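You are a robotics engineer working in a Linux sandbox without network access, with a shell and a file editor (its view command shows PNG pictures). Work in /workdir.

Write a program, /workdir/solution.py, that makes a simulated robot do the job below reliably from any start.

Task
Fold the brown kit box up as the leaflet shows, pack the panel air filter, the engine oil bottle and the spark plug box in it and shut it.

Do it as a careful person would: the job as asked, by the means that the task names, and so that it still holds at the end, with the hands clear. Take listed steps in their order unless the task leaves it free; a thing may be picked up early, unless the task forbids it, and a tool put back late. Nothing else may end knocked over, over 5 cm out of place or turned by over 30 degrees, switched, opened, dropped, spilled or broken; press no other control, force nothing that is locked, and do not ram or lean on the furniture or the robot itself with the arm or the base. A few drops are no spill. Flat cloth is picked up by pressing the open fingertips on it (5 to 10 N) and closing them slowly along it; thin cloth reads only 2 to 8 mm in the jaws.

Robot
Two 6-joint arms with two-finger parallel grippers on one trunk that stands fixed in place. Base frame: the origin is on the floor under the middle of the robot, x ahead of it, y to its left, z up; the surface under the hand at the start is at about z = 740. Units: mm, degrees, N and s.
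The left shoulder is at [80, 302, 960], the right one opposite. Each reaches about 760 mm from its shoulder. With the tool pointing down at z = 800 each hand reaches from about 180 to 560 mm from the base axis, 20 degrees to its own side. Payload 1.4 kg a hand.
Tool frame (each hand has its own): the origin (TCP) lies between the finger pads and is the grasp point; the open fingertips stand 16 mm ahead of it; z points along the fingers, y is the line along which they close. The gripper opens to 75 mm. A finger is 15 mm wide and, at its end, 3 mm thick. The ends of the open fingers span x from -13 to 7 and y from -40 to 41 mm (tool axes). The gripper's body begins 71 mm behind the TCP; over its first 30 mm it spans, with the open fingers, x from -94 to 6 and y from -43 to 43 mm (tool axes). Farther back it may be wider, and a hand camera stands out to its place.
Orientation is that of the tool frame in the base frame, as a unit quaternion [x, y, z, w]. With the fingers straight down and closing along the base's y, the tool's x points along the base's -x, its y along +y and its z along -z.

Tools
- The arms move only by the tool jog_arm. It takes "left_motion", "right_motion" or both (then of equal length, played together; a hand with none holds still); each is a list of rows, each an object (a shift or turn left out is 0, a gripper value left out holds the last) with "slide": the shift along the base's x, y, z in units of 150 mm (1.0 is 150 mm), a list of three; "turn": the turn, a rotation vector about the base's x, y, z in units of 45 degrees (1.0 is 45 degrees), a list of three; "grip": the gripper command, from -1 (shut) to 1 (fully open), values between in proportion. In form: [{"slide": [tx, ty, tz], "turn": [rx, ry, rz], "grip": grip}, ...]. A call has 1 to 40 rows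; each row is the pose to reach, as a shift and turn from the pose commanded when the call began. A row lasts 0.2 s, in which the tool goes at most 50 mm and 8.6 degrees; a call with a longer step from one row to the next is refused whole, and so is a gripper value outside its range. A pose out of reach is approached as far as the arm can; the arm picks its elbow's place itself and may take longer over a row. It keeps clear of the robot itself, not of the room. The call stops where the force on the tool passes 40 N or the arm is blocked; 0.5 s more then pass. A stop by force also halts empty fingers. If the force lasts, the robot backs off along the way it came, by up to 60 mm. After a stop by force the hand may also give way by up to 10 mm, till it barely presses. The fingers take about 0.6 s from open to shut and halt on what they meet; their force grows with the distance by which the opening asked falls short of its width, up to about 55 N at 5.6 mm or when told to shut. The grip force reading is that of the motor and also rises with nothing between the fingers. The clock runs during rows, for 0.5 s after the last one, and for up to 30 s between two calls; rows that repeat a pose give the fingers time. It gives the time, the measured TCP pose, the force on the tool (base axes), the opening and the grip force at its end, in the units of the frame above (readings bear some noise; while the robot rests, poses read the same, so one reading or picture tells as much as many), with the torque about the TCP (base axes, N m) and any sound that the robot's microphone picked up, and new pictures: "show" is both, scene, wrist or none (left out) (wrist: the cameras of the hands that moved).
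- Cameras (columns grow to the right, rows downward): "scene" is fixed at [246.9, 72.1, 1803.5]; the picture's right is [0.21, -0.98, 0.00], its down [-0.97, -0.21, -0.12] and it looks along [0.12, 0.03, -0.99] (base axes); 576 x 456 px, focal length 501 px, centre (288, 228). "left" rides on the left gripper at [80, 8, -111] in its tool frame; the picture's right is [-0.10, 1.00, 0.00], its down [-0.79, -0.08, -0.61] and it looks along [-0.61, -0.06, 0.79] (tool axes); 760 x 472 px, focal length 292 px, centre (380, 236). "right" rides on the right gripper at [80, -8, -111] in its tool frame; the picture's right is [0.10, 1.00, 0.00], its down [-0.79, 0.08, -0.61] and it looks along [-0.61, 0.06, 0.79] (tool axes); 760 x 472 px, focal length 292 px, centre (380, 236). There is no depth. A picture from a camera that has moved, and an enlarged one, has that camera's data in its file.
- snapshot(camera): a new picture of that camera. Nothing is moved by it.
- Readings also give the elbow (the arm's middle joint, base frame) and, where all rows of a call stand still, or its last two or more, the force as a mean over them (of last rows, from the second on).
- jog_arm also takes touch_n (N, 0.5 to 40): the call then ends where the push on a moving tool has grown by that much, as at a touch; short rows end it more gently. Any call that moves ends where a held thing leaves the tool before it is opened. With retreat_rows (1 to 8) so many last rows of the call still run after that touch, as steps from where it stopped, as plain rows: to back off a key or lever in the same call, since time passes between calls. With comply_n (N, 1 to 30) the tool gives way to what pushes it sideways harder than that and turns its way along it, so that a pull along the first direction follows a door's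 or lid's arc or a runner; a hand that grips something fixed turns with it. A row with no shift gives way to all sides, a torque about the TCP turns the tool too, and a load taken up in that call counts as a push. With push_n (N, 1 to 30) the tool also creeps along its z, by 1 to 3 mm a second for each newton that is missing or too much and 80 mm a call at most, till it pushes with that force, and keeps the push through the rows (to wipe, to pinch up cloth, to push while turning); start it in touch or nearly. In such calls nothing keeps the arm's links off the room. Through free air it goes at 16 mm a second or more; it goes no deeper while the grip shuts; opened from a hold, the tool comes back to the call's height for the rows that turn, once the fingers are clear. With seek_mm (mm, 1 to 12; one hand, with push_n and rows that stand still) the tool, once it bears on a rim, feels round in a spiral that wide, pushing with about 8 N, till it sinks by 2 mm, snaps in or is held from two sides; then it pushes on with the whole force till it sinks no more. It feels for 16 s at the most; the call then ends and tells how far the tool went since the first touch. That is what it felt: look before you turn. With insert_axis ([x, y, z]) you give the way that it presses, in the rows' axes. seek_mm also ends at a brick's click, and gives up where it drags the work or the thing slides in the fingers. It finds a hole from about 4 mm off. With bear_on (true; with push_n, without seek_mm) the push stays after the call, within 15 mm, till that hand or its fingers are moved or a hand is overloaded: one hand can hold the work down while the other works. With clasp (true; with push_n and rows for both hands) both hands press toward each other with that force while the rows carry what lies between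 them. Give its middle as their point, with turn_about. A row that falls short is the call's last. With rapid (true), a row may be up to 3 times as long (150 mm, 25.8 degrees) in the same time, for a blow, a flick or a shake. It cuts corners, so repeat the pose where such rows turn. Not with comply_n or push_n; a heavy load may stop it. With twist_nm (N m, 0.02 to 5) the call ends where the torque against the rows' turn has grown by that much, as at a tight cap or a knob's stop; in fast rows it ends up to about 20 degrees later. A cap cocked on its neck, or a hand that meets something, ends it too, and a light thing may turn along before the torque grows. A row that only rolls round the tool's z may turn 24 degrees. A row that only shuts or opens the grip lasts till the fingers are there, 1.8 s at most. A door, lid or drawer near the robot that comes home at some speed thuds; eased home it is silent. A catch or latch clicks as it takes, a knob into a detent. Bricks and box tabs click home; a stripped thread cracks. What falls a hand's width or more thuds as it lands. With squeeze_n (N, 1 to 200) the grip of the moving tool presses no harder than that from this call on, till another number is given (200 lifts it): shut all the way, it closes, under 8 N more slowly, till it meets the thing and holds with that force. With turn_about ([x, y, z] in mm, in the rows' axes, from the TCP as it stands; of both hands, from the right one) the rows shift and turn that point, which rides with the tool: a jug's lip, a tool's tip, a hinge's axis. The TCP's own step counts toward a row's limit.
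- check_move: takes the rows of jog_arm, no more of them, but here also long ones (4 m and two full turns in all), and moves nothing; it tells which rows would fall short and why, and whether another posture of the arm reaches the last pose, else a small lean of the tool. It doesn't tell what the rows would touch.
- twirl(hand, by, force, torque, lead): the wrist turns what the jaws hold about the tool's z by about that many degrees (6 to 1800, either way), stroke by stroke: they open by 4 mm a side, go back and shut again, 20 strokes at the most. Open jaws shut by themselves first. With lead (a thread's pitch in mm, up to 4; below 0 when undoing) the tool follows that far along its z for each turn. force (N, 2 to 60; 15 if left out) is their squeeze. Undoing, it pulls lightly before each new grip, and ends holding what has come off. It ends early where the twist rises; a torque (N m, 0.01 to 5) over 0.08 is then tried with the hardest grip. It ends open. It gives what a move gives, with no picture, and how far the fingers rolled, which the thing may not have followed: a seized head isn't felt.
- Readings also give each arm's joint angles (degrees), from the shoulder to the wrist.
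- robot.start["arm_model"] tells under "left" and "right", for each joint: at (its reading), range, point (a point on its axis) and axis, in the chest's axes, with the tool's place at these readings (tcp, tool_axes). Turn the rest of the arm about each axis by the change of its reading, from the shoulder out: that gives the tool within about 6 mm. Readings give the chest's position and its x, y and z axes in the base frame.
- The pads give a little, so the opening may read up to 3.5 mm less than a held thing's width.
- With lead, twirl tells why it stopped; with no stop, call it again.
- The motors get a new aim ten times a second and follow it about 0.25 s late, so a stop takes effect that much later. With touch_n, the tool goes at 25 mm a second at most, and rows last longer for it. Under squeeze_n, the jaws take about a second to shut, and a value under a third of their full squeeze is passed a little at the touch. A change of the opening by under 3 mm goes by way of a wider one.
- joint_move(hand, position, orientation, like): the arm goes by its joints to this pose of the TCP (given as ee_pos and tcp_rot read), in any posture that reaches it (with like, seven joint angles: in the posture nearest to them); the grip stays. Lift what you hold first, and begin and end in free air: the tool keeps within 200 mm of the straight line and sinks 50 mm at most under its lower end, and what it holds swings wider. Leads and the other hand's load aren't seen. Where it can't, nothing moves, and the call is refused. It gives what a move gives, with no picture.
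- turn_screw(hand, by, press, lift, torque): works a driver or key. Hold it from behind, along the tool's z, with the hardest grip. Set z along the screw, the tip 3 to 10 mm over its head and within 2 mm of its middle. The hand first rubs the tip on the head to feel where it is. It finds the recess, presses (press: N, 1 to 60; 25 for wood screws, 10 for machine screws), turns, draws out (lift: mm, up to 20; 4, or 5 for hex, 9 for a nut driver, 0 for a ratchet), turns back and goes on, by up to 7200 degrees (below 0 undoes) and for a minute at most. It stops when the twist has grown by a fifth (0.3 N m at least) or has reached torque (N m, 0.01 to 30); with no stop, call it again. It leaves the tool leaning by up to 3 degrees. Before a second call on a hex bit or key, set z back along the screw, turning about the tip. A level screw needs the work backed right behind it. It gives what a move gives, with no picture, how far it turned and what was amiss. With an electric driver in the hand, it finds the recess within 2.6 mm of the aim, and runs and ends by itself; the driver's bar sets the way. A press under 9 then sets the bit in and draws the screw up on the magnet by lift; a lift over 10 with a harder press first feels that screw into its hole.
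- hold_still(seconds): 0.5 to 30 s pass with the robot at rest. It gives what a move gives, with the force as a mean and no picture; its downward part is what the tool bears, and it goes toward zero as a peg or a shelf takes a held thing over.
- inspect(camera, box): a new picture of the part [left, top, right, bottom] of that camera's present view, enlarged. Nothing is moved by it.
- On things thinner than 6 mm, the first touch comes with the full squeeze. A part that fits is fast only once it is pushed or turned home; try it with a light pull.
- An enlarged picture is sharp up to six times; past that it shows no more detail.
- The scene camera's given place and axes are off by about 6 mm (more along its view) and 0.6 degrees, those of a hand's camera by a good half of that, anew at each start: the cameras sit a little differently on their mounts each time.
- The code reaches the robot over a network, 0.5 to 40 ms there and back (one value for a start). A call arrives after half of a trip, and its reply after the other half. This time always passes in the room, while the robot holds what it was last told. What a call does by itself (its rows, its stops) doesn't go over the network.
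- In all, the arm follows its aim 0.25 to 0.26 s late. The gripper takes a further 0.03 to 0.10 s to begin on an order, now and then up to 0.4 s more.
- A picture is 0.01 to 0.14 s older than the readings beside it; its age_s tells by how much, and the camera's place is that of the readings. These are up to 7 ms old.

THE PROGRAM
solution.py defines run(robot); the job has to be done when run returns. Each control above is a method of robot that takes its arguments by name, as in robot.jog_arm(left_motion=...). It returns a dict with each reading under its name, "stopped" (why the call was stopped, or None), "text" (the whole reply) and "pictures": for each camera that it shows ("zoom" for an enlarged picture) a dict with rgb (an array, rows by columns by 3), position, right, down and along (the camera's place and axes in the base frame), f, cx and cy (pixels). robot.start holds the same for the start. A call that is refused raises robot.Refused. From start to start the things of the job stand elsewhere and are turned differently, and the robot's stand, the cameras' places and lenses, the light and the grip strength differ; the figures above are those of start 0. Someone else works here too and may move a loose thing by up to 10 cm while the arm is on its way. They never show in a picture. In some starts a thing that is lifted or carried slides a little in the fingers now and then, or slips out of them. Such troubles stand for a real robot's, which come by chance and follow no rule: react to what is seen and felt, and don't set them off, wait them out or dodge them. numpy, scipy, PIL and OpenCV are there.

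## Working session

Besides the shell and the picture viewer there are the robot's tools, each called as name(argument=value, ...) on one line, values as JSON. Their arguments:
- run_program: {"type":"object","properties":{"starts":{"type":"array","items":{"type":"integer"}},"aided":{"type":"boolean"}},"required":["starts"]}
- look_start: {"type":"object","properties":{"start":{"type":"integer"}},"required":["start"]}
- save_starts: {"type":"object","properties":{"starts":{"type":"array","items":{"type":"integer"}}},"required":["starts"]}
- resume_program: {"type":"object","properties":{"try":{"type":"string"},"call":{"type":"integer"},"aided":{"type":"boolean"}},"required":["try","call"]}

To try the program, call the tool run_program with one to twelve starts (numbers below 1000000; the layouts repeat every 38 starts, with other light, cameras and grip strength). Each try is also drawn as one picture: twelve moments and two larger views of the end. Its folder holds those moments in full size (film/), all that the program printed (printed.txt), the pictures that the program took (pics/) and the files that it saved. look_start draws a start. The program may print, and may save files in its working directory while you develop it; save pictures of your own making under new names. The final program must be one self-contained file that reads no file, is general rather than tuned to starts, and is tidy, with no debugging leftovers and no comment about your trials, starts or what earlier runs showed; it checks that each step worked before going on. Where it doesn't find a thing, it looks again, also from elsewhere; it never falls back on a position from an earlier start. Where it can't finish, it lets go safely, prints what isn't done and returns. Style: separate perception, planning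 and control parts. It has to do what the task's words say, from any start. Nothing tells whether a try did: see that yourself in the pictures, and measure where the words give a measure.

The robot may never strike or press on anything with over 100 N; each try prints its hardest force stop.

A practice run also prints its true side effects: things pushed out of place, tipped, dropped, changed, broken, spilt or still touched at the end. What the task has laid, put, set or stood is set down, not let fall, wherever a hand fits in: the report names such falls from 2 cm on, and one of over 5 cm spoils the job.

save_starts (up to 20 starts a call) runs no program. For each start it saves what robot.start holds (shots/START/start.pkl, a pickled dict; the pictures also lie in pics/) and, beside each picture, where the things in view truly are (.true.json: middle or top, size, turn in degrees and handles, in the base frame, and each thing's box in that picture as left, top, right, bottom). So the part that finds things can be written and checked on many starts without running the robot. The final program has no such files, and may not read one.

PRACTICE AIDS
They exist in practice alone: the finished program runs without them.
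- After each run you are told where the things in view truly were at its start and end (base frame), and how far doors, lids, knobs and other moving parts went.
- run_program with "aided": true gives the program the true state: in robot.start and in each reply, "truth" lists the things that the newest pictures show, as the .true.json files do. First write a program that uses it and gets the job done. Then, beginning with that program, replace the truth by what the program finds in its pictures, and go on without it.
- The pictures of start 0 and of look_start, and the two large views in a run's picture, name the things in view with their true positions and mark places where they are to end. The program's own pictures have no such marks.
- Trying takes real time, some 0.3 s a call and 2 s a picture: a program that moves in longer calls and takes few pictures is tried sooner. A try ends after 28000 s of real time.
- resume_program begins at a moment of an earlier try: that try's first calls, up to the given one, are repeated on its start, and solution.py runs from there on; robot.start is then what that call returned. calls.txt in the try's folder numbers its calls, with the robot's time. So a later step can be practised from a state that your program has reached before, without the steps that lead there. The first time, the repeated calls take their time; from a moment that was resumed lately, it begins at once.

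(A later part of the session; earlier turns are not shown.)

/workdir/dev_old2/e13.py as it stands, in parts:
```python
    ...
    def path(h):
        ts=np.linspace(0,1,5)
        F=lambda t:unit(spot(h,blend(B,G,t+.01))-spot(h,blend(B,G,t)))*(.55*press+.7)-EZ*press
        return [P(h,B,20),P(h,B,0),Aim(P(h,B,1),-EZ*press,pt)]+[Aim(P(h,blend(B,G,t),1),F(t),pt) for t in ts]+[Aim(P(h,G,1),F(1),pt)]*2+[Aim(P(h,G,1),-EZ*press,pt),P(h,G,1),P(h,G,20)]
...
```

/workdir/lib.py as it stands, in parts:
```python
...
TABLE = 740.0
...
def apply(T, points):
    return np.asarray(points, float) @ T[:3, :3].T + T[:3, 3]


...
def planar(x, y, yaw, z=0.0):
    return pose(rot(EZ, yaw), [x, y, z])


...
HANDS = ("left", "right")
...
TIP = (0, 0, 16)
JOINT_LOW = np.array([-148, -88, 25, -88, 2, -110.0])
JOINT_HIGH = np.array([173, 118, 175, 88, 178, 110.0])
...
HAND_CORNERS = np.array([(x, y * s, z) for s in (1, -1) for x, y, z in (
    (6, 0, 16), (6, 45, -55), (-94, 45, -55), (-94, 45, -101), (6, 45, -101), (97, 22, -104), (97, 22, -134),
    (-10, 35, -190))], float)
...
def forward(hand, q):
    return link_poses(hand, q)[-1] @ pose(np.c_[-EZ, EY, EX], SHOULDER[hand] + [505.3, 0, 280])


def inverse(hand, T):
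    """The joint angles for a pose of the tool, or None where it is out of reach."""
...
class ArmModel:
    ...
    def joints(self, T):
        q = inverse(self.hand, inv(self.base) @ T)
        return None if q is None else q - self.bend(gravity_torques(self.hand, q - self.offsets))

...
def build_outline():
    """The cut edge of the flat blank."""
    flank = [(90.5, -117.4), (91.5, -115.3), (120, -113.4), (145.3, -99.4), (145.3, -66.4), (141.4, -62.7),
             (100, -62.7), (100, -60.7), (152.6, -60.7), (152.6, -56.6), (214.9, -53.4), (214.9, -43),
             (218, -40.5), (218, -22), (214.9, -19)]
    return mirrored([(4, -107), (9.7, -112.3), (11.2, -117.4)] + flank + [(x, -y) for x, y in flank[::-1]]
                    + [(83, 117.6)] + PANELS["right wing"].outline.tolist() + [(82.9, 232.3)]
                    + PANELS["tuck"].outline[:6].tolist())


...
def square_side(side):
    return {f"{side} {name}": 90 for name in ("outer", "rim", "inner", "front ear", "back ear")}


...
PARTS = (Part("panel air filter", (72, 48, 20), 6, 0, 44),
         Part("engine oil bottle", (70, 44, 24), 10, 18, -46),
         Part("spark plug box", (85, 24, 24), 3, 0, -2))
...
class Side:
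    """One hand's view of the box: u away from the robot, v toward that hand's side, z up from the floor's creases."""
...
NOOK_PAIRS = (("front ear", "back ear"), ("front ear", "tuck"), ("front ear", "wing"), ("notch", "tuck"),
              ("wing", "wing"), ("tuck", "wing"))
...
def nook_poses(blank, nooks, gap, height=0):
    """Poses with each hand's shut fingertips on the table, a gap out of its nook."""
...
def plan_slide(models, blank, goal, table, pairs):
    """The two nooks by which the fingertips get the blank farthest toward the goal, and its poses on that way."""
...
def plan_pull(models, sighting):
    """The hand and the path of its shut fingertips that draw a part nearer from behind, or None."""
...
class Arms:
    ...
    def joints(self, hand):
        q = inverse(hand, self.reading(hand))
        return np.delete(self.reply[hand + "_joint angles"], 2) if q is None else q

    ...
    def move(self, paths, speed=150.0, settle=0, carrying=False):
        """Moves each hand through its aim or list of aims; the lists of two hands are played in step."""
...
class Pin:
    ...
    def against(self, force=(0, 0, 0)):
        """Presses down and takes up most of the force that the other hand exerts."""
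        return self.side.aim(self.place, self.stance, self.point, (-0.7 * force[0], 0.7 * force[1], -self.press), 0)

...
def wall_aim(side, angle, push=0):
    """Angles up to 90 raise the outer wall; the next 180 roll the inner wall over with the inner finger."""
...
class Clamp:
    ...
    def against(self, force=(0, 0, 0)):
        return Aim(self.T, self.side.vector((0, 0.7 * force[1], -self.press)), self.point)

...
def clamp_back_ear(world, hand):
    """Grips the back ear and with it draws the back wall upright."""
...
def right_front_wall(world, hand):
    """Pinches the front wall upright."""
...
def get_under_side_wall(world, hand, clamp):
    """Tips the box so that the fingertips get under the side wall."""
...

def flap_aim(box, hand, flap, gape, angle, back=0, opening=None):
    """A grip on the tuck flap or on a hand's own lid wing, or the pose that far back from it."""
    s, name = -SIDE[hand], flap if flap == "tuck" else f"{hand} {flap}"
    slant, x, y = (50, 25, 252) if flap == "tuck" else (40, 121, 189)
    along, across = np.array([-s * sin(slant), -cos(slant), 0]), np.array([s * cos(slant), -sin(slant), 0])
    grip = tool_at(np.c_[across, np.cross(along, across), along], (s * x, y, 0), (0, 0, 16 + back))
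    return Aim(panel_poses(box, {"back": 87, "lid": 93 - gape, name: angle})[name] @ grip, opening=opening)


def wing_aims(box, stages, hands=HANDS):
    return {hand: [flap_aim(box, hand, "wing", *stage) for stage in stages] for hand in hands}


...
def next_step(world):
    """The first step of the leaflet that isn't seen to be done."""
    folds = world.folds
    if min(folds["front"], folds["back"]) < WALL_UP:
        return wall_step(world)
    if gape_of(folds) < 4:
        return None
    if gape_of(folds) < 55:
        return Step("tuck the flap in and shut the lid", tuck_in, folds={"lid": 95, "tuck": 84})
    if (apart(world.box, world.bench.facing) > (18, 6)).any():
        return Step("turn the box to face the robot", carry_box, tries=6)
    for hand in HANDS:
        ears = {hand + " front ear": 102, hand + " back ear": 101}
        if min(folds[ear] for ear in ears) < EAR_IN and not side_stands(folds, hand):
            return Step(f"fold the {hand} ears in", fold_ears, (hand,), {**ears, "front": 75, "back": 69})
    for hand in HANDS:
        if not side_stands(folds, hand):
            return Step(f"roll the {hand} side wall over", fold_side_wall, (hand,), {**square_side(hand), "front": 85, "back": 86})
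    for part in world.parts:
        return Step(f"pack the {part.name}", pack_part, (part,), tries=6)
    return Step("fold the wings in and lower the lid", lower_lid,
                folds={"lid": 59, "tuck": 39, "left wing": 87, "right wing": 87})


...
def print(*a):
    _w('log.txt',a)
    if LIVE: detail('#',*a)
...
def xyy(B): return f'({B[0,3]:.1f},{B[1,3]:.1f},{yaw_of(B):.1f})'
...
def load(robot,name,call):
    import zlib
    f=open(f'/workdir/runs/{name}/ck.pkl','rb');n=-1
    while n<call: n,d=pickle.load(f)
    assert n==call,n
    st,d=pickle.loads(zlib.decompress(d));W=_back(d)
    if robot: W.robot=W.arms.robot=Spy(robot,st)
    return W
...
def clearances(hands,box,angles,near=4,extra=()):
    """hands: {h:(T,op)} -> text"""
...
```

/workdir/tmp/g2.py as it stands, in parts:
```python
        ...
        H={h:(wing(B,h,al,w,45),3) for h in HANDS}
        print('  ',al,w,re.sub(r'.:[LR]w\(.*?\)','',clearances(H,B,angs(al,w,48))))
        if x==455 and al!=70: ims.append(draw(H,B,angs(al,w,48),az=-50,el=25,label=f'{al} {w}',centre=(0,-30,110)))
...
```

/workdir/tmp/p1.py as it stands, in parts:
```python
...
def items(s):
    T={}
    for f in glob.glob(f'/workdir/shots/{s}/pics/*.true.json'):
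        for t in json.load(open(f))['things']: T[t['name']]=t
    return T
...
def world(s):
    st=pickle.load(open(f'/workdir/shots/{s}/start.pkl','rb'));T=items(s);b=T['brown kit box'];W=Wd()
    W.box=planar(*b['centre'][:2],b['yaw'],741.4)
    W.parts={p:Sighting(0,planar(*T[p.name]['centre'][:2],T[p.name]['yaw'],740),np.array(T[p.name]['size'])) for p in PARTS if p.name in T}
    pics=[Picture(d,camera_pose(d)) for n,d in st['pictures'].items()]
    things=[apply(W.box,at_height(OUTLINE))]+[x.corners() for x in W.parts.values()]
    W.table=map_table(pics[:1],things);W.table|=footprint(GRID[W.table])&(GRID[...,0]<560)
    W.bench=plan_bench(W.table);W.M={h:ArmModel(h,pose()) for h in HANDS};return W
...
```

resume_program(try="082_start6", call=284, aided=true)

```text
start 6: the program ran to its end; ended at 431 s after 34 calls; force stops 0; side effects: kit box right back ear is still touched; kit box left side is still touched; kit box left inner is still touched; picture: runs/083_start6/film.png
truly, at the start (base frame, mm): brown kit box middle [499.0, -140.0, 741.0], turned 5.0 degrees; panel air filter middle [565.0, 255.0, 750.0], turned -141.0 degrees; brown kit box inside top [499.0, -137.0, 743.0], turned 5.0 degrees; engine oil bottle middle [361.0, -422.0, 752.0], turned -137.0 degrees; spark plug box middle [465.0, 367.0, 752.0], turned 167.0 degrees; brown kit box left lid wing middle [381.0, 26.0, 741.0], turned to 0.0 degrees (shut 90.0, open 0.0); brown kit box left inner wall middle [313.0, -156.0, 741.0], turned to -0.0 degrees (shut 90.0, open 0.0); brown kit box left wall top middle [345.0, -154.0, 741.0], turned to -0.0 degrees (shut 90.0, open 0.0); brown kit box left outer wall middle [377.0, -151.0, 741.0], turned to -0.0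 degrees (shut 90.0, open 0.0); brown kit box tuck flap middle [477.0, 116.0, 741.0], turned to -0.0 degrees (shut 90.0, open 0.0); brown kit box left back ear middle [376.0, -64.0, 741.0], turned to 0.0 degrees (shut 90.0, open 0.0); brown kit box left front ear middle [391.0, -237.0, 741.0], turned to -0.0 degrees (shut 90.0, open 0.0); brown kit box lid middle [484.0, 33.0, 741.0], turned to -0.0 degrees (shut 90.0, open 0.0); brown kit box back wall middle [491.0, -53.0, 741.0], turned to -0.0 degrees (shut 90.0, open 0.0); brown kit box front wall middle [506.0, -228.0, 741.0], turned to 0.0 degrees (shut 90.0, open 0.0); brown kit box right lid wing middle [587.0, 43.0, 741.0], turned to 0.0 degrees (shut 90.0, open 0.0)
truly, at the end (base frame, mm): brown kit box middle [428.0, -3.0, 742.0], turned -90.0 degrees; panel air filter middle [565.0, 255.0, 750.0], turned -141.0 degrees; engine oil bottle middle [379.0, -534.0, 752.0], turned 162.0 degrees; spark plug box middle [414.0, 452.0, 752.0], turned -168.0 degrees; brown kit box left wall top middle [428.0, 88.0, 801.0], turned to 68.5 degrees (shut 90.0, open 0.0); brown kit box left inner wall middle [428.0, 79.0, 775.0], turned to 99.5 degrees (shut 90.0, open 0.0); brown kit box left outer wall middle [428.0, 91.0, 771.0], turned to 89.1 degrees (shut 90.0, open 0.0); brown kit box right back ear middle [463.0, -89.0, 772.0], turned to 97.4 degrees (shut 90.0, open 0.0); brown kit box left front ear middle [391.0, 87.0, 773.0], turned to 89.4 degrees (shut 90.0, open 0.0); brown kit box left back ear middle [463.0, 87.0, 772.0], turned to 89.4 degrees (shut 90.0, open 0.0); brown kit box right front ear middle [391.0, -87.0, 773.0], turned to 101.5 degrees (shut 90.0, open 0.0); brown kit box right outer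 wall middle [428.0, -125.0, 743.0], turned to 0.8 degrees (shut 90.0, open 0.0); brown kit box right wall top middle [428.0, -158.0, 743.0], turned to 0.6 degrees (shut 90.0, open 0.0); brown kit box back wall middle [489.0, -3.0, 772.0], turned to 86.2 degrees (shut 90.0, open 0.0); brown kit box front wall middle [365.0, -3.0, 770.0], turned to 82.4 degrees (shut 90.0, open 0.0); brown kit box right lid wing middle [496.0, -106.0, 859.0], turned to 0.0 degrees (shut 90.0, open 0.0)
truly, parts that move: brown kit box left lid wing turns from 90 (shut) to 0 (open) degrees: 0 at the start, 0 to 0.1 on the way, 0 at the end; brown kit box left inner wall turns from 90 (shut) to 0 (open) degrees: -0 at the start, -0 to 99.5 on the way, 99.5 at the end; brown kit box left wall top turns from 90 (shut) to 0 (open) degrees: -0 at the start, -0 to 88.1 on the way, 68.5 at the end; brown kit box left outer wall turns from 90 (shut) to 0 (open) degrees: -0 at the start, -0 to 91.1 on the way, 89.1 at the end; brown kit box tuck flap turns from 90 (shut) to 0 (open) degrees: -0 at the start, -1.3 to 6.2 on the way, -1.1 at the end; brown kit box left back ear turns from 90 (shut) to 0 (open) degrees: 0 at the start, -4.1 to 168.8 on the way, 89.4 at the end; brown kit box left front ear turns from 90 (shut) to 0 (open) degrees: -0 at the start, -8.7 to 172 on the way, 89.4 at the end; brown kit box lid turns from 90 (shut) to 0 (open) degrees: -0 at the start, -26.9 to 52.5 on the way, -1.6 at the end
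```

```bash
cd /workdir; ./sd 083 296 320 r
```

```text
awk: fatal: cannot open file `/workdir/runs/083/detail.txt' for reading: No such file or directory
```

```bash
cd /workdir; ./sd 083_start6 297 320 r; ls runs/082_start6/film | head -20
```

```text
297 get_under l[0 240 9]F[0 0 -1]o0.0 B=82 Ro=2 RBe=94 x=430 z=758 yaw=-93 tilt=6
298 get_under l[-1 200 10]F[-2 -1 1]o0.0 
299 get_under l[-1 200 9]F[-2 0 3]o0.0 Li=4 Lt=5 Lo=10 B=86 z=742 tilt=0
300 fsw l[-1 199 22]F[-1 -2 3]o0.0 Li=6 Lt=7 Lo=13
301 fsw l[-1 187 52]F[-2 -1 2]o0.0 Lo=26
302 fsw l[-1 171 74]F[-2 -2 2]o0.0 Lo=40
303 fsw l[-1 149 92]F[-2 -2 0]o0.0 Lo=56
304 fsw l[-1 123 103]F[-1 0 2]o0.0 Lo=71
305 fsw l[-2 95 109]F[-3 0 2]o0.0 Lo=85
306 fsw l[-3 82 109]F[0 0 2]o0.0 Li=8 Lt=9 Lo=91
307 fsw l[-4 72 103]F[0 -1 0]o5.9 Li=14 Lt=17 RBe=96 x=428
308 fsw l[-3 68 94]F[2 -2 -3]o21.0 Lt=28 yaw=-91
309 fsw l[-2 70 81]F[2 -2 -3]o40.0 Lt=42 x=426
310 fsw l[-1 73 69]F[3 -2 -2]o56.1 Li=12 Lt=57 y=-2
311 fsw l[-2 74 59]F[1 -1 -3]o58.3 Lt=73
312 fsw l[-1 73 49]F[3 -1 -4]o55.3 Li=23 Lt=77 LFe=106
313 fsw l[1 73 43]F[3 -1 -5]o48.4 Li=50 Lt=64 LBe=105 LFe=104
314 fsw l[2 75 35]F[2 -1 -2]o38.6 Li=55 Lt=77 Lo=88 LBe=94 LFe=92
315 fsw l[3 80 29]F[2 1 -4]o26.6 Li=62 Lt=87 Lo=90 F=84
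316 fsw l[3 83 29]F[-1 1 -2]o21.8 Li=70 LBe=91 LFe=90
 STOP 317 stopped in row 1 (left hand): the held thing left the tool
317 fsw l[4 85 31]F[2 -1 -1]o15.6 Li=100 Lt=68 LBe=89 F=82 x=428
# EXC run:1986 main:2013 fsw:1652 seat_tabs:2012 Exception('enough')
# end call 317 clock 431 real 74
00_0s.png
01_21s.png
02_43s.png
03_64s.png
04_87s.png
05_114s.png
06_146s.png
07_185s.png
08_232s.png
09_310s.png
10_390s.png
11_479s.png
```

```bash
cd /workdir; cat > tmp/m1.py <<'E'
def main(world):
    hand='left';arms=world.arms
    clamp=clamp_back_ear(world,'right');arms.move({clamp.hand: clamp.against()});right_front_wall(world, hand);get_under_side_wall(world, hand, clamp)
    for angles in (range(15,151,15),(165,),(180,),(195,),(210,)):
        pushes = np.interp(angles, (15, 30, 90, 110, 180, 230), (0, 1.5, 1.5, 2.5, 3.5, 0))
        arms.move({hand: [wall_aim(Side(world.box,hand), angle, push) for angle, push in zip(angles, pushes)],
                   clamp.hand: [clamp.against(force) for force in map(arc_force, angles, pushes)]}, speed=80)
E
./mk 'USE_TRUTH=False;RESUME=("082_start6",284)' tmp/m1.py; sed -n '299,302p' runs/082_start6/calls.txt | cut -c1-200;  sed -n '281,284p' runs/082_start22/calls.txt | cut -c1-200; sed -n '308,311p' runs/082_start37/calls.txt | cut -c1-200
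```

```text
299 417.5 s jog_arm
300 421.8 s jog_arm
301 422.7 s jog_arm
302 423.7 s jog_arm
281 403.4 s jog_arm
282 407.7 s jog_arm
283 408.6 s jog_arm
284 410.2 s jog_arm
308 428.8 s jog_arm
309 433.4 s jog_arm
310 434.5 s jog_arm
311 435.5 s jog_arm
```

resume_program(try="082_start6", call=284, aided=true)

```text
start 6: the program ran to its end; ended at 421 s after 21 calls; force stops 0; side effects: kit box right back ear is still touched; kit box left inner is still touched; picture: runs/084_start6/film.png
truly, at the start (base frame, mm): brown kit box middle [499.0, -140.0, 741.0], turned 5.0 degrees; panel air filter middle [565.0, 255.0, 750.0], turned -141.0 degrees; brown kit box inside top [499.0, -137.0, 743.0], turned 5.0 degrees; engine oil bottle middle [361.0, -422.0, 752.0], turned -137.0 degrees; spark plug box middle [465.0, 367.0, 752.0], turned 167.0 degrees; brown kit box left lid wing middle [381.0, 26.0, 741.0], turned to 0.0 degrees (shut 90.0, open 0.0); brown kit box left inner wall middle [313.0, -156.0, 741.0], turned to -0.0 degrees (shut 90.0, open 0.0); brown kit box left wall top middle [345.0, -154.0, 741.0], turned to -0.0 degrees (shut 90.0, open 0.0); brown kit box left outer wall middle [377.0, -151.0, 741.0], turned to -0.0 degrees (shut 90.0, open 0.0); brown kit box tuck flap middle [477.0, 116.0, 741.0], turned to -0.0 degrees (shut 90.0, open 0.0); brown kit box left back ear middle [376.0, -64.0, 741.0], turned to 0.0 degrees (shut 90.0, open 0.0); brown kit box left front ear middle [391.0, -237.0, 741.0], turned to -0.0 degrees (shut 90.0, open 0.0); brown kit box lid middle [484.0, 33.0, 741.0], turned to -0.0 degrees (shut 90.0, open 0.0); brown kit box back wall middle [491.0, -53.0, 741.0], turned to -0.0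 degrees (shut 90.0, open 0.0); brown kit box front wall middle [506.0, -228.0, 741.0], turned to 0.0 degrees (shut 90.0, open 0.0); brown kit box right lid wing middle [587.0, 43.0, 741.0], turned to 0.0 degrees (shut 90.0, open 0.0)
truly, at the end (base frame, mm): brown kit box middle [422.0, -4.0, 741.0], turned -87.0 degrees; panel air filter middle [565.0, 255.0, 750.0], turned -141.0 degrees; brown kit box inside top [426.0, -4.0, 743.0], turned -87.0 degrees; engine oil bottle middle [379.0, -534.0, 752.0], turned 162.0 degrees; spark plug box middle [414.0, 452.0, 752.0], turned -168.0 degrees; brown kit box left wall top middle [418.0, 85.0, 801.0], turned to 63.1 degrees (shut 90.0, open 0.0); brown kit box left inner wall middle [420.0, 56.0, 790.0], turned to 51.0 degrees (shut 90.0, open 0.0); brown kit box right back ear middle [461.0, -88.0, 771.0], turned to 99.4 degrees (shut 90.0, open 0.0); brown kit box left outer wall middle [418.0, 88.0, 771.0], turned to 90.9 degrees (shut 90.0, open 0.0); brown kit box left front ear middle [382.0, 77.0, 772.0], turned to 104.9 degrees (shut 90.0, open 0.0); brown kit box right front ear middle [389.0, -91.0, 772.0], turned to 101.6 degrees (shut 90.0, open 0.0); brown kit box left back ear middle [454.0, 81.0, 771.0], turned to 102.3 degrees (shut 90.0, open 0.0); brown kit box right outer wall middle [428.0, -127.0, 742.0], turned to 0.9 degrees (shut 90.0, open 0.0); brown kit box right wall top middle [429.0, -159.0, 742.0], turned to 0.8 degrees (shut 90.0, open 0.0); brown kit box back wall middle [483.0, -2.0, 771.0], turned to 86.5 degrees (shut 90.0, open 0.0); brown kit box left lid wing middle [485.0, 102.0, 858.0], turned to 0.0 degrees (shut 90.0, open 0.0)
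truly, parts that move: brown kit box left lid wing turns from 90 (shut) to 0 (open) degrees: 0 at the start, 0 to 0 on the way, 0 at the end; brown kit box left inner wall turns from 90 (shut) to 0 (open) degrees: -0 at the start, -0 to 51 on the way, 51 at the end; brown kit box left wall top turns from 90 (shut) to 0 (open) degrees: -0 at the start, -0 to 79 on the way, 63.1 at the end; brown kit box left outer wall turns from 90 (shut) to 0 (open) degrees: -0 at the start, -0 to 90.9 on the way, 90.9 at the end; brown kit box tuck flap turns from 90 (shut) to 0 (open) degrees: -0 at the start, -1.1 to -0 on the way, -1.1 at the end; brown kit box left back ear turns from 90 (shut) to 0 (open) degrees: 0 at the start, 0 to 102.3 on the way, 102.3 at the end; brown kit box left front ear turns from 90 (shut) to 0 (open) degrees: -0 at the start, -0 to 108 on the way, 104.9 at the end; brown kit box lid turns from 90 (shut) to 0 (open) degrees: -0 at the start, -1.6 to -0 on the way, -1.6 at the end
```

```bash
cd /workdir; ./sd 084_start6 297 320 r
```

```text
297 get_under l[-1 239 9]F[0 -1 -1]o0.0 B=83 Ro=2 y=-2 z=757 tilt=6
298 get_under l[-1 200 10]F[-2 -1 1]o0.0 
299 get_under l[-1 200 9]F[-2 -1 2]o0.0 Li=4 Lt=5 Lo=9 B=86 z=742 yaw=-91 tilt=0
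300 main l[-1 69 82]F[1 -1 -3]o39.4 Li=13 Lt=40 Lo=91 RBe=100 x=422 y=-4 yaw=-87
301 main l[-1 73 69]F[2 -1 -2]o55.5 Lt=56
302 main l[-1 74 59]F[2 0 -3]o58.5 Lt=72
303 main l[-1 73 50]F[2 -2 -7]o55.6 Li=19 Lt=79 LFe=108
304 main l[1 71 43]F[3 -1 -5]o48.6 Li=51 Lt=63 LBe=102 LFe=105
# end call 304 clock 421 real 57
```

```bash
cd /workdir; cat > tmp/w1.py <<'E'
import sys;sys.path.insert(0,'/workdir')
from lib import *
import builtins;print=builtins.print
def m(h,T):
    q=inverse(h,T)
    if q is None: return 'X'
    d=np.minimum(q-JOINT_LOW,JOINT_HIGH-q);return f'{d.min():.0f}j{d.argmin()+1}'
for x,yaw in ((400,-90),(425,-90),(425,-85),(425,-95),(455,-90)):
    B=planar(x,0,yaw,TABLE+1.4)
    print(x,yaw,'wing',[m('right',flap_aim(B,'right','wing',g,w,b).T) for g,w,b in ((98,0,60),(98,0,0),(102,0,0),(92,0,0),(86,0,0),(80,0,0),(86,20,0),(82,60,0),(74,93,0),(49,92,0))])
    print('   tuck',[m('left',flap_aim(B,'left','tuck',g,w,b).T) for g,w,b in ((98,0,70),(98,0,0),(102,84,0),(98,40,82),(88,0,70),(88,0,0),(88,40,0),(88,84,0),(94,84,0),(88,40,82),(80,0,70),(80,0,0),(80,84,0))])
E
python3 tmp/w1.py | tr -d "',"; python3 - <<'E'
import sys;sys.path.insert(0,'/workdir')
from lib import *
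import builtins,glob,zlib
for d in sorted(glob.glob('/workdir/runs/082*')+glob.glob('/workdir/runs/076*')):
    n,b=pickle.load(open(d+'/ck.pkl','rb'));W=load(None,d.split('/')[-1],n)
    builtins.print(d[-8:],W.bench.facing[0,3],*[ (m.offsets[3:].round(0).tolist(),m.x[:2].round(0).tolist()) for m in W.arms.model.values()])
E
python3 -c "
import pickle;d=pickle.load(open('/workdir/shots/0/start.pkl','rb'));print([j['range'] for j in d['arm_model']['left']['joints']] if 'joints' in d['arm_model']['left'] else d['arm_model']['left'])"; cat dev/geom.py | head -60
```

```text
400 -90 wing [10j4 25j4 17j4 36j4 38j6 38j6 58j5 41j3 41j3 5j4]
   tuck [9j4 28j4 24j4 40j6 32j4 44j5 45j6 -4j4 8j4 39j3 44j5 48j5 -21j4]
425 -90 wing [4j4 19j4 10j4 32j4 37j6 37j6 57j5 46j3 45j3 6j4]
   tuck [-5j4 20j4 26j4 39j6 28j4 43j5 43j6 -1j4 11j4 38j6 43j6 47j5 -16j4]
425 -85 wing [X 9j4 -7j4 24j4 31j6 31j6 55j5 48j3 43j3 2j4]
   tuck [13j4 31j4 25j4 45j6 36j4 46j5 47j6 -1j4 10j4 40j3 46j5 50j5 -17j4]
425 -95 wing [14j4 28j4 20j4 39j4 43j6 43j6 60j5 45j3 47j3 12j4]
   tuck [X -2j3 28j6 33j6 18j4 35j4 39j6 1j4 13j4 33j6 36j4 44j5 -16j4]
455 -90 wing [X 10j4 X 25j4 36j6 36j6 57j5 53j3 50j3 8j4]
   tuck [X X 29j6 38j6 21j4 37j4 42j6 4j4 15j4 37j6 40j4 46j5 -11j4]
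_start18 425.0 ([1.0, 0.0, 4.0], [1.0, 3.0]) ([0.0, 0.0, 1.0], [-1.0, -3.0])
_start25 425.0 ([3.0, -0.0, 1.0], [2.0, 2.0]) ([2.0, 1.0, 1.0], [-2.0, -2.0])
_start26 425.0 ([-0.0, 2.0, -4.0], [2.0, -2.0]) ([-1.0, 0.0, -1.0], [-2.0, 2.0])
_start37 425.0 ([-3.0, -0.0, -3.0], [-7.0, -2.0]) ([0.0, 1.0, -1.0], [7.0, 2.0])
6_start4 425.0 ([2.0, 0.0, -3.0], [1.0, 1.0]) ([2.0, -3.0, -2.0], [-1.0, -1.0])
6_start9 425.0 ([-2.0, -2.0, 1.0], [7.0, -1.0]) ([-3.0, 1.0, -4.0], [-7.0, 1.0])
2_start0 425.0 ([1.0, -0.0, -2.0], [6.0, 2.0]) ([-2.0, -1.0, 2.0], [-6.0, -2.0])
_start13 425.0 ([-2.0, 2.0, 3.0], [-6.0, 1.0]) ([0.0, 1.0, 1.0], [6.0, -1.0])
_start18 425.0 ([1.0, 1.0, 4.0], [1.0, 2.0]) ([0.0, 1.0, 1.0], [-1.0, -2.0])
2_start2 425.0 ([2.0, -1.0, -1.0], [3.0, 1.0]) ([-1.0, -1.0, -2.0], [-3.0, -1.0])
_start22 425.0 ([2.0, 1.0, 3.0], [-3.0, 1.0]) ([1.0, -2.0, -1.0], [3.0, -1.0])
_start25 425.0 ([4.0, -0.0, 1.0], [2.0, 2.0]) ([2.0, 1.0, 1.0], [-2.0, -2.0])
_start37 425.0 ([-3.0, -0.0, -3.0], [-7.0, -3.0]) ([1.0, 1.0, -1.0], [7.0, 3.0])
2_start6 425.0 ([-2.0, 0.0, -2.0], [-8.0, -1.0]) ([2.0, -0.0, -0.0], [8.0, 1.0])
{'at': [-5.09, 1.71, 0.0, 109.29, 68.76, 89.71, -5.43], 'range': [[-148.0, 173.0], [-88.0, 118.0], [0.0, 0.0], [2.0, 175.0], [-88.0, 88.0], [2.0, 178.0], [-118.0, 118.0]], 'point': [[60.0, 300.0, -40.9], [79.9, 301.7, 0.0], [79.9, 301.7, 0.0], [87.8, 302.4, 263.9], [337.0, 324.7, 232.1], [376.7, 328.2, 158.3], [337.5, 324.5, 122.8]], 'axis': [[0.0, 0.0, -1.0], [-0.0887, 0.9961, 0.0], [0.0, 0.0, 0.0], [-0.0887, 0.9961, 0.0], [-0.0887, 0.9961, 0.0], [0.996, 0.0887, 0.0043], [-0.0047, 0.0046, 1.0]], 'slides': [False, False, False, False, False, False, False], 'tcp': [294.1, 324.2, -8.4], 'tool_axes': [[-1.0, 0.0058, -0.0048], [0.0059, 1.0, -0.0046], [0.0047, -0.0046, -1.0]]}
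from scipy.spatial import ConvexHull
def _cyl(a,b,r,n=10):
    a,b=np.array(a,float),np.array(b,float);z=unit(b-a);x=unit(np.cross(z,[.3,.5,.8]));y=np.cross(z,x)
    c=[r*(np.cos(t)*x+np.sin(t)*y) for t in np.arange(n)*2*np.pi/n];return np.r_[a+c,b+c]
def _bx(x,y,z): return np.array([(a,b,c) for a in x for b in y for c in z],float)
SECT=[(16,-6,2),(0,-25,5),(-14,-40,7.5),(-37,-69,20),(-52,-94,27)]
def hand_parts(h,op):
    P={}
    for s in (1,-1):
        for k,((z0,x0,t0),(z1,x1,t1)) in enumerate(zip(SECT,SECT[1:])):
            P[f"f{'+' if s>0 else '-'}{k}"]=np.r_[_bx((6,x0),(s*op/2,s*(op/2+t0)),(z0,)),_bx((6,x1),(s*op/2,s*(op/2+t1)),(z1,))]
    P['body']=_bx((6,-94),(43,-43),(-55,-101));P['motor']=_cyl((-44,0,-101),(-44,0,-195),30)
    P['cam']=_bx((66,96),(8*SIDE[h]-14,8*SIDE[h]+14),(-104,-134));P['stalk']=_cyl((-20,0,-122),(70,8*SIDE[h],-122),5,4)
    return P
def _cloud(V,step=4):
    H=ConvexHull(V);out=[]
    for a,b,c in V[H.simplices]:
        n=int(max(np.linalg.norm(b-a),np.linalg.norm(c-a),np.linalg.norm(c-b))/step)+1
        out+=[a+(b-a)*i/n+(c-a)*j/n for i in range(n+1) for j in range(n+1-i)]
    out=np.r_[V,out];_,i=np.unique(np.round(out/step*1.3),axis=0,return_index=True);return np.r_[V,out[i]]
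_CL={}
def hand_cloud(h,op):
    if h not in _CL: _CL[h]={k:_cloud(v,2 if k in('f+0','f-0') else 4) for k,v in hand_parts(h,0).items()}
    return {k:v+[0,(op/2 if k[1]=='+' else -op/2) if k[0]=='f' else 0,0] for k,v in _CL[h].items()}
def arm_parts(h,T):
    q=inverse(h,T)
    if q is None: return {}
    L=[l@pose(place=[0,300*SIDE[h],960]) for l in link_poses(h,q)]
    return {'j5':apply(L[3],_cyl((399,0,350),(399,0,410),30)),'j4':apply(L[3],_cyl((325,-36,324),(325,36,324),30)),'l4':apply(L[3],_cyl((335,0,340),(390,0,390),22,6)),
            'fore':apply(L[2],_cyl((130,0,324),(325,0,324),27)),'upper':apply(L[1],_cyl((80,0,0),(80,0,264),30))}
def plate_dist(P,poly):
    a=poly;b=np.roll(poly,-1,0);d=P[:,None,:2]-a;e=b-a
    t=((d*e).sum(2)/(e*e).sum(1)).clip(0,1);r=np.linalg.norm(d-t[...,None]*e,axis=2).min(1)
    cr=((a[:,1]>P[:,None,1])!=(b[:,1]>P[:,None,1]))&(d[...,0]<e[:,0]*d[...,1]/(e[:,1]+1e-9))
    r[cr.sum(1)%2==1]=0;z=abs(P[:,2])-1.5
    return np.where(r==0,z,np.hypot(r,z.clip(0)))
def clearances(hands,box,angles,near=4,extra=()):
    """hands: {h:(T,op)} -> text"""
    out=[];PP=panel_poses(box,angles);ALL={}
    for h,(T,op) in hands.items():
        C={k:apply(T,v) for k,v in hand_cloud(h,op).items()}
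        C.update({k:_cloud(v,14) for k,v in arm_parts(h,T).items() if k!='upper'})
        names=np.concatenate([[k]*len(v) for k,v in C.items()]);P=np.concatenate(list(C.values()));ALL[h]=(names,P)
        m=joint_margin(h,T)
        if m<9: out.append(f'{h[0]}:JOINT {m:.0f} {inverse(h,T)}')
        D={'table':P[:,2]-740+1e3*(P[:,0]<(extra or [0])[0]),'PLATE':np.hypot((P[:,0]-150).clip(0),(abs(P[:,2]-830)-20).clip(0))-18}
        for n,(_,_,_,poly) in PANELS.items():
            Q=apply(inv(PP[n]),P);k=(abs(Q[:,2])<near+2)&((Q[:,:2]>poly.min(0)-near)&(Q[:,:2]<poly.max(0)+near)).all(1)
            D[n]=np.full(len(P),99.)
            if k.any(): D[n][k]=plate_dist(Q[k],poly)
        for n,d in D.items():
            bad={}
            for i in np.nonzero(d<near)[0]: bad[names[i]]=min(bad.get(names[i],99),d[i])
            if bad and not (n in('table','floor') and set(bad)<={'f+0','f-0'} and min(bad.values())>-1): out.append(f"{h[0]}:{SHORT.get(n,n)}("+' '.join(f'{k}={v:.0f}' for k,v in bad.items())+')')
    if len(ALL)==2:
        from scipy.spatial import cKDTree
        (n1,P1),(n2,P2)=ALL.values();d,j=cKDTree(P2).query(P1,distance_upper_bound=40);i=d.argmin()
        if d[i]<25: out.append(f'ARMS {n1[i]}-{n2[j[i]]}={d[i]:.0f}')
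    return ' '.join(out)
def draw(hands,box,angles,az=-20,el=25,size=(420,330),scale=.75,centre=(0,0,70),label='',things=()):
```

```bash
cd /workdir; cat > tmp/s1.py <<'E'
import sys;sys.path.insert(0,'/workdir')
from lib import *
import builtins;print=builtins.print
for r,n in (('082_start0',99),('082_start18',136),('082_start18',148)):
    W=load(None,r,n);nooks,way=plan_slide(W.arms.model,W.box,W.bench.crosswise,W.table,NOOK_PAIRS)
    print(r,n,{h:v[0] for h,v in nooks.items()},len(way))
    for h in HANDS:
      for st,z in ((way[0],60),(way[0],0),(way[-1],0)):
        T=nook_poses(st,nooks,14,z)[h];M=W.arms.model[h];q=M.joints(T);C=apply(forward(h,q),HAND_CORNERS)
        if T[0,3]<300: print(' ',h,T[:3,3],q,'corners',C[np.argsort(C[:,0])[:3]].round().tolist())
B=planar(425,0,-90,TABLE+1.4)
import lib
src=open('/workdir/src/h_skills.py').read();a=src.index('def flap_aim');b=src.index('def wing_aims')
for sl,x,y in ((40,121,189),(34,121,192),(34,121,196),(30,121,196)):
    exec(src[a:b].replace('(40, 121, 189)',str((sl,x,y))),vars(lib));print(sl,x,y)
    for g,w in ((93,0),(86,60),(74,93),(49,92)):
        F={**square_side('left'),**square_side('right'),'front':86,'back':87,'lid':93-g,'tuck':40,'left wing':w,'right wing':w}
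        print('  ',g,w,re.sub(r'.:[LR]w\(.*?\)','',clearances({h:(lib.flap_aim(B,h,'wing',g,w).T,3) for h in HANDS},B,F,near=8)))
E
python3 tmp/s1.py; ./dt 082_start18 148 156; grep -n "def joint_margin" -A3 lib.py
```

```text
082_start0 99 {'left': array([-151.,  -67.]), 'right': array([ 88., 230.])} 13
  left [213.8 311.8 816. ] [ -2.5  -2.9 148.   33.5  90.4  -1.2] corners [[117.0, 328.0, 947.0], [118.0, 328.0, 917.0], [118.0, 284.0, 947.0]]
  left [213.8 311.8 756. ] [ -2.6  12.2 153.1  13.3  90.4  -1.3] corners [[117.0, 328.0, 887.0], [118.0, 328.0, 857.0], [118.0, 284.0, 886.0]]
082_start18 136 {'right': array([108., 124.]), 'left': array([-108.,  124.])} 4
082_start18 148 {'left': array([-151.,  -67.]), 'right': array([ 88., 230.])} 13
  left [239.7 178.  816. ] [ 29.    9.5 134.5  34.2  89.3  25.3] corners [[145.0, 161.0, 948.0], [145.0, 160.0, 918.0], [147.0, 205.0, 947.0]]
  left [239.7 178.  756. ] [ 29.1  21.1 138.7  18.5  89.3  25.3] corners [[144.0, 161.0, 888.0], [145.0, 160.0, 858.0], [147.0, 205.0, 887.0]]
40 121 189
   93 0  
   86 60 l:tuck(f-2=4 f-3=6)  r:tuck(f+2=4 f+3=6) 
   74 93 l:tuck(f+2=5 f-2=-1 f-3=-1)  r:tuck(f+2=-1 f+3=-1 f-2=5)  ARMS j5-j5=20
   49 92 l:JOINT 6 [ 51.4  37.6 149.  -81.9 141.8  13. ] l:tuck(f+2=6 f-2=-1 f-3=-1)  r:JOINT 6 [ 51.4  37.6 149.  -81.9 141.8  13. ] r:tuck(f+2=-1 f+3=-1 f-2=6) 
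34 121 192
   93 0  
   86 60 l:tuck(f-2=-0 f-3=3)  r:tuck(f+2=-0 f+3=3) 
   74 93 l:tuck(f+2=5 f+3=7 f-2=-1 f-3=-1 body=7)  r:tuck(f+2=-1 f+3=-1 f-2=5 f-3=7 body=7)  ARMS j5-j5=17
   49 92 l:tuck(f+2=5 f+3=8 f-2=-1 f-3=-1 body=7)  r:tuck(f+2=-1 f+3=-1 f-2=5 f-3=8 body=7) 
34 121 196
   93 0  
   86 60 l:tuck(f-2=1 f-3=5)  r:tuck(f+2=1 f+3=5) 
   74 93 l:tuck(f+2=5 f-1=8 f-2=-1 f-3=-1)  r:tuck(f+1=8 f+2=-1 f+3=-1 f-2=5)  ARMS j5-j5=17
   49 92 l:tuck(f+2=5 f-2=-1 f-3=-1)  r:tuck(f+2=-1 f+3=-1 f-2=5) 
30 121 196
   93 0  
   86 60 l:tuck(f-2=-1 f-3=3)  r:tuck(f+2=-1 f+3=3) 
   74 93 l:tuck(f+2=5 f+3=7 f-1=6 f-2=-1 f-3=-1 body=7)  r:tuck(f+1=6 f+2=-1 f+3=-1 f-2=5 f-3=7 body=7)  ARMS j5-j5=17
   49 92 l:tuck(f+2=5 f+3=8 f-1=6 f-2=-1 f-3=-1 body=7)  r:tuck(f+1=6 f+2=-1 f+3=-1 f-2=5 f-3=8 body=7) 
149 slide_blank SW l[-77 160 58]F[0 1 -2]o0.0 
150 slide_blank SW l[-78 161 57]F[2 0 0]o0.0 r[239 99 59]F[3 -2 0]o0.0 
151 slide_blank l[-78 161 8]F[0 0 -1]o0.0 r[239 99 9]F[1 0 -1]o0.0 
152 feel_table l[-78 161 1]F[1 0 -2]o0.0 r[238 99 1]F[3 -2 0]o0.0 
# NOTE 153 left hand out of reach, approached as far as the arm can row 2 (row 2: the arm would meet the robot's body; short by 4.0 mm and 0.0 degrees)
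153 feel_table l[-78 161 0]F[0 -1 -1]o0.0 r[238 99 -2]F[4 -3 -8]o0.0 
# Trying to slide the blank between the hands: left hand out of reach, approached as far as the arm can
154 withdraw l[-78 162 -1]F[1 0 -1]o9.9 r[238 99 -2]F[3 -1 -7]o0.0 
155 withdraw l[-77 162 60]F[0 0 2]o20.0 r[238 99 -2]F[2 -1 -6]o0.0 
156 withdraw l[-74 161 149]F[0 0 1]o29.9 r[238 100 -2]F[3 -2 -6]o0.0 
2095:def joint_margin(h,T):
2096-    q=inverse(h,T)
2097-    return -99 if q is None else min(*(q-JOINT_LOW),*(JOINT_HIGH-q))
```

```bash
cd /workdir; ./sd 082_start2 337 349 l; echo; ./dt 082_start25 99 112; grep -n "find" runs/082_start2/detail.txt | tail -5; ls runs/082_start2/pics | sed -n '/^42[0-9]/p' | tr '\n' ' '; ls runs/082_start2/pics | tail -32 | tr '\n' ' '
```

```text
337 clamp 
338 get_under SW r[1 250 60]F[2 2 -1]o0.0 
339 get_under r[-1 240 10]F[1 0 -1]o0.0 y=4 z=750 tilt=5
340 get_under r[0 200 10]F[-2 -1 2]o0.0 
341 get_under r[0 201 9]F[-2 -1 2]o0.0 Ro=7 Rt=4 Ri=3 z=742 tilt=0
342 fsw r[-1 72 44]F[4 -1 -7]o48.1 RBe=109 F=87 Ro=91 Rt=66 RFe=109 Ri=50
343 fsw r[2 79 29]F[1 0 -4]o29.1 RBe=93 Rt=96 RFe=92 Ri=52
344 fsw r[3 84 30]F[-1 1 -4]o17.1 Rt=83 Ri=82
345 seat_tabs r[2 84 30]F[2 -3 -5]o14.3 Rt=76 Ri=93
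346 seat_tabs r[2 84 30]F[3 -3 -5]o13.8 Rt=74 Ri=96
347 seat_tabs r[2 84 30]F[3 -3 -4]o13.8 
 STOP 348 stopped in row 7 (right hand): the force on the tool passed its limit at 42 N (the readings are from after the
348 seat_tabs r[4 86 27]F[7 -4 -14]o11.6 Rt=69 Ri=105 x=435
# Trying to roll the right side wall over: stopped in row 7 (right hand): the force on the tool passed its limit at 42 N (the readings are from after 
349 withdraw r[5 87 27]F[4 -1 -15]o8.8 RBe=90 RFe=90 Ri=110 y=6

100 pull_part SW l[260 -149 61]F[3 -7 -1]o0.0 
101 pull_part l[260 -149 61]F[2 -5 -1]o0.0 
102 pull_part l[209 -23 59]F[-1 1 3]o0.0 air[644 88 750]94t0
103 rest SW 
# 108 98s move the panel air filter aside
109 pull_part SW l[274 -85 60]F[2 -7 0]o0.0 
110 pull_part l[274 -85 61]F[3 -7 0]o0.0 
111 pull_part l[228 10 59]F[-1 -1 2]o0.0 
112 rest SW 
# 117 108s move the panel air filter aside
78: find 112 panel cam z 885 misfit 2.1 err (-2.1,0.9,0.0) [72 48 20]
93: find 131 spark cam z 1098 misfit 0.7 err (0.1,-2.9,-1.3) [85 24 24]
359: find 406 panel cam z 885 misfit 2.2 err (-2.6,1.4,-0.1) [72 48 20]
377: find 428 spark cam z 1097 misfit 0.6 err (-0.5,-2.7,-1.3) [85 24 24]
381: find 431 engin cam z 893 misfit 1.7 err (-2.5,-2.0,-0.3) [88 44 24]
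422_zoom.json 422_zoom.png 423_zoom.json 423_zoom.png 424_zoom.json 424_zoom.png 471_zoom.json 471_zoom.png 474_left.json 474_left.png 479_right.json 479_right.png 493_zoom.json 493_zoom.png 494_zoom.json 494_zoom.png 495_zoom.json 495_zoom.png 496_zoom.json 496_zoom.png 497_zoom.json 497_zoom.png 500_left.json 500_left.png 528_zoom.json 528_zoom.png 529_zoom.json 529_zoom.png 530_zoom.json 530_zoom.png 554_zoom.json 554_zoom.png 555_zoom.json 555_zoom.png 556_zoom.json 556_zoom.png 557_zoom.json 557_zoom.png 
```

```bash
cd /workdir; cat > tmp/s2.py <<'E'
import sys;sys.path.insert(0,'/workdir')
from lib import *
import builtins;print=builtins.print
for n in (99,108,117):
    W=load(None,'082_start25',n);s=W.parts[PARTS[0]];h,path=plan_pull(W.arms.model,s)
    print(xyy(s.pose),s.size,s.misfit,h,[apply(T,TIP).round() for T in path[1:4]],path[0][:3,2].round(2).tolist(),path[0][:3,0].round(2).tolist())
E
python3 tmp/s2.py; ls runs/082_start25/film; python3 - <<'E'
import cv2,numpy as np,glob
f=sorted(glob.glob('/workdir/runs/082_start25/film/*'))
a=[cv2.imread(f[i]) for i in (7,8)]+[cv2.imread('/workdir/runs/082_start2/pics/'+n) for n in ('496_zoom.png','500_left.png')]
cv2.imwrite('/workdir/tmp/a.png',np.hstack([cv2.resize(i,(int(i.shape[1]*330/i.shape[0]),330)) for i in a]))
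E
```

```text
(658.5,39.0,94.5) [72 48 20] 0.35110301203816663 left [array([713.,  15., 770.]), array([713.,  15., 752.]), array([557.,  83., 752.])] [0.75, -0.33, -0.57] [-0.13, 0.78, -0.62]
(631.2,90.4,94.5) [72 48 20] 0.42130355847863865 left [array([679.,  73., 770.]), array([679.,  73., 752.]), array([549., 121., 752.])] [0.6, -0.22, -0.77] [-0.72, 0.26, -0.64]
(631.0,90.1,94.2) [72 48 20] 0.3087514400312067 left [array([678.,  73., 770.]), array([678.,  73., 752.]), array([549., 120., 752.])] [0.6, -0.22, -0.77] [-0.72, 0.26, -0.64]
00_0s.png
01_5s.png
02_22s.png
03_32s.png
04_43s.png
05_55s.png
06_67s.png
07_84s.png
08_96s.png
09_107s.png
10_135s.png
11_148s.png
```

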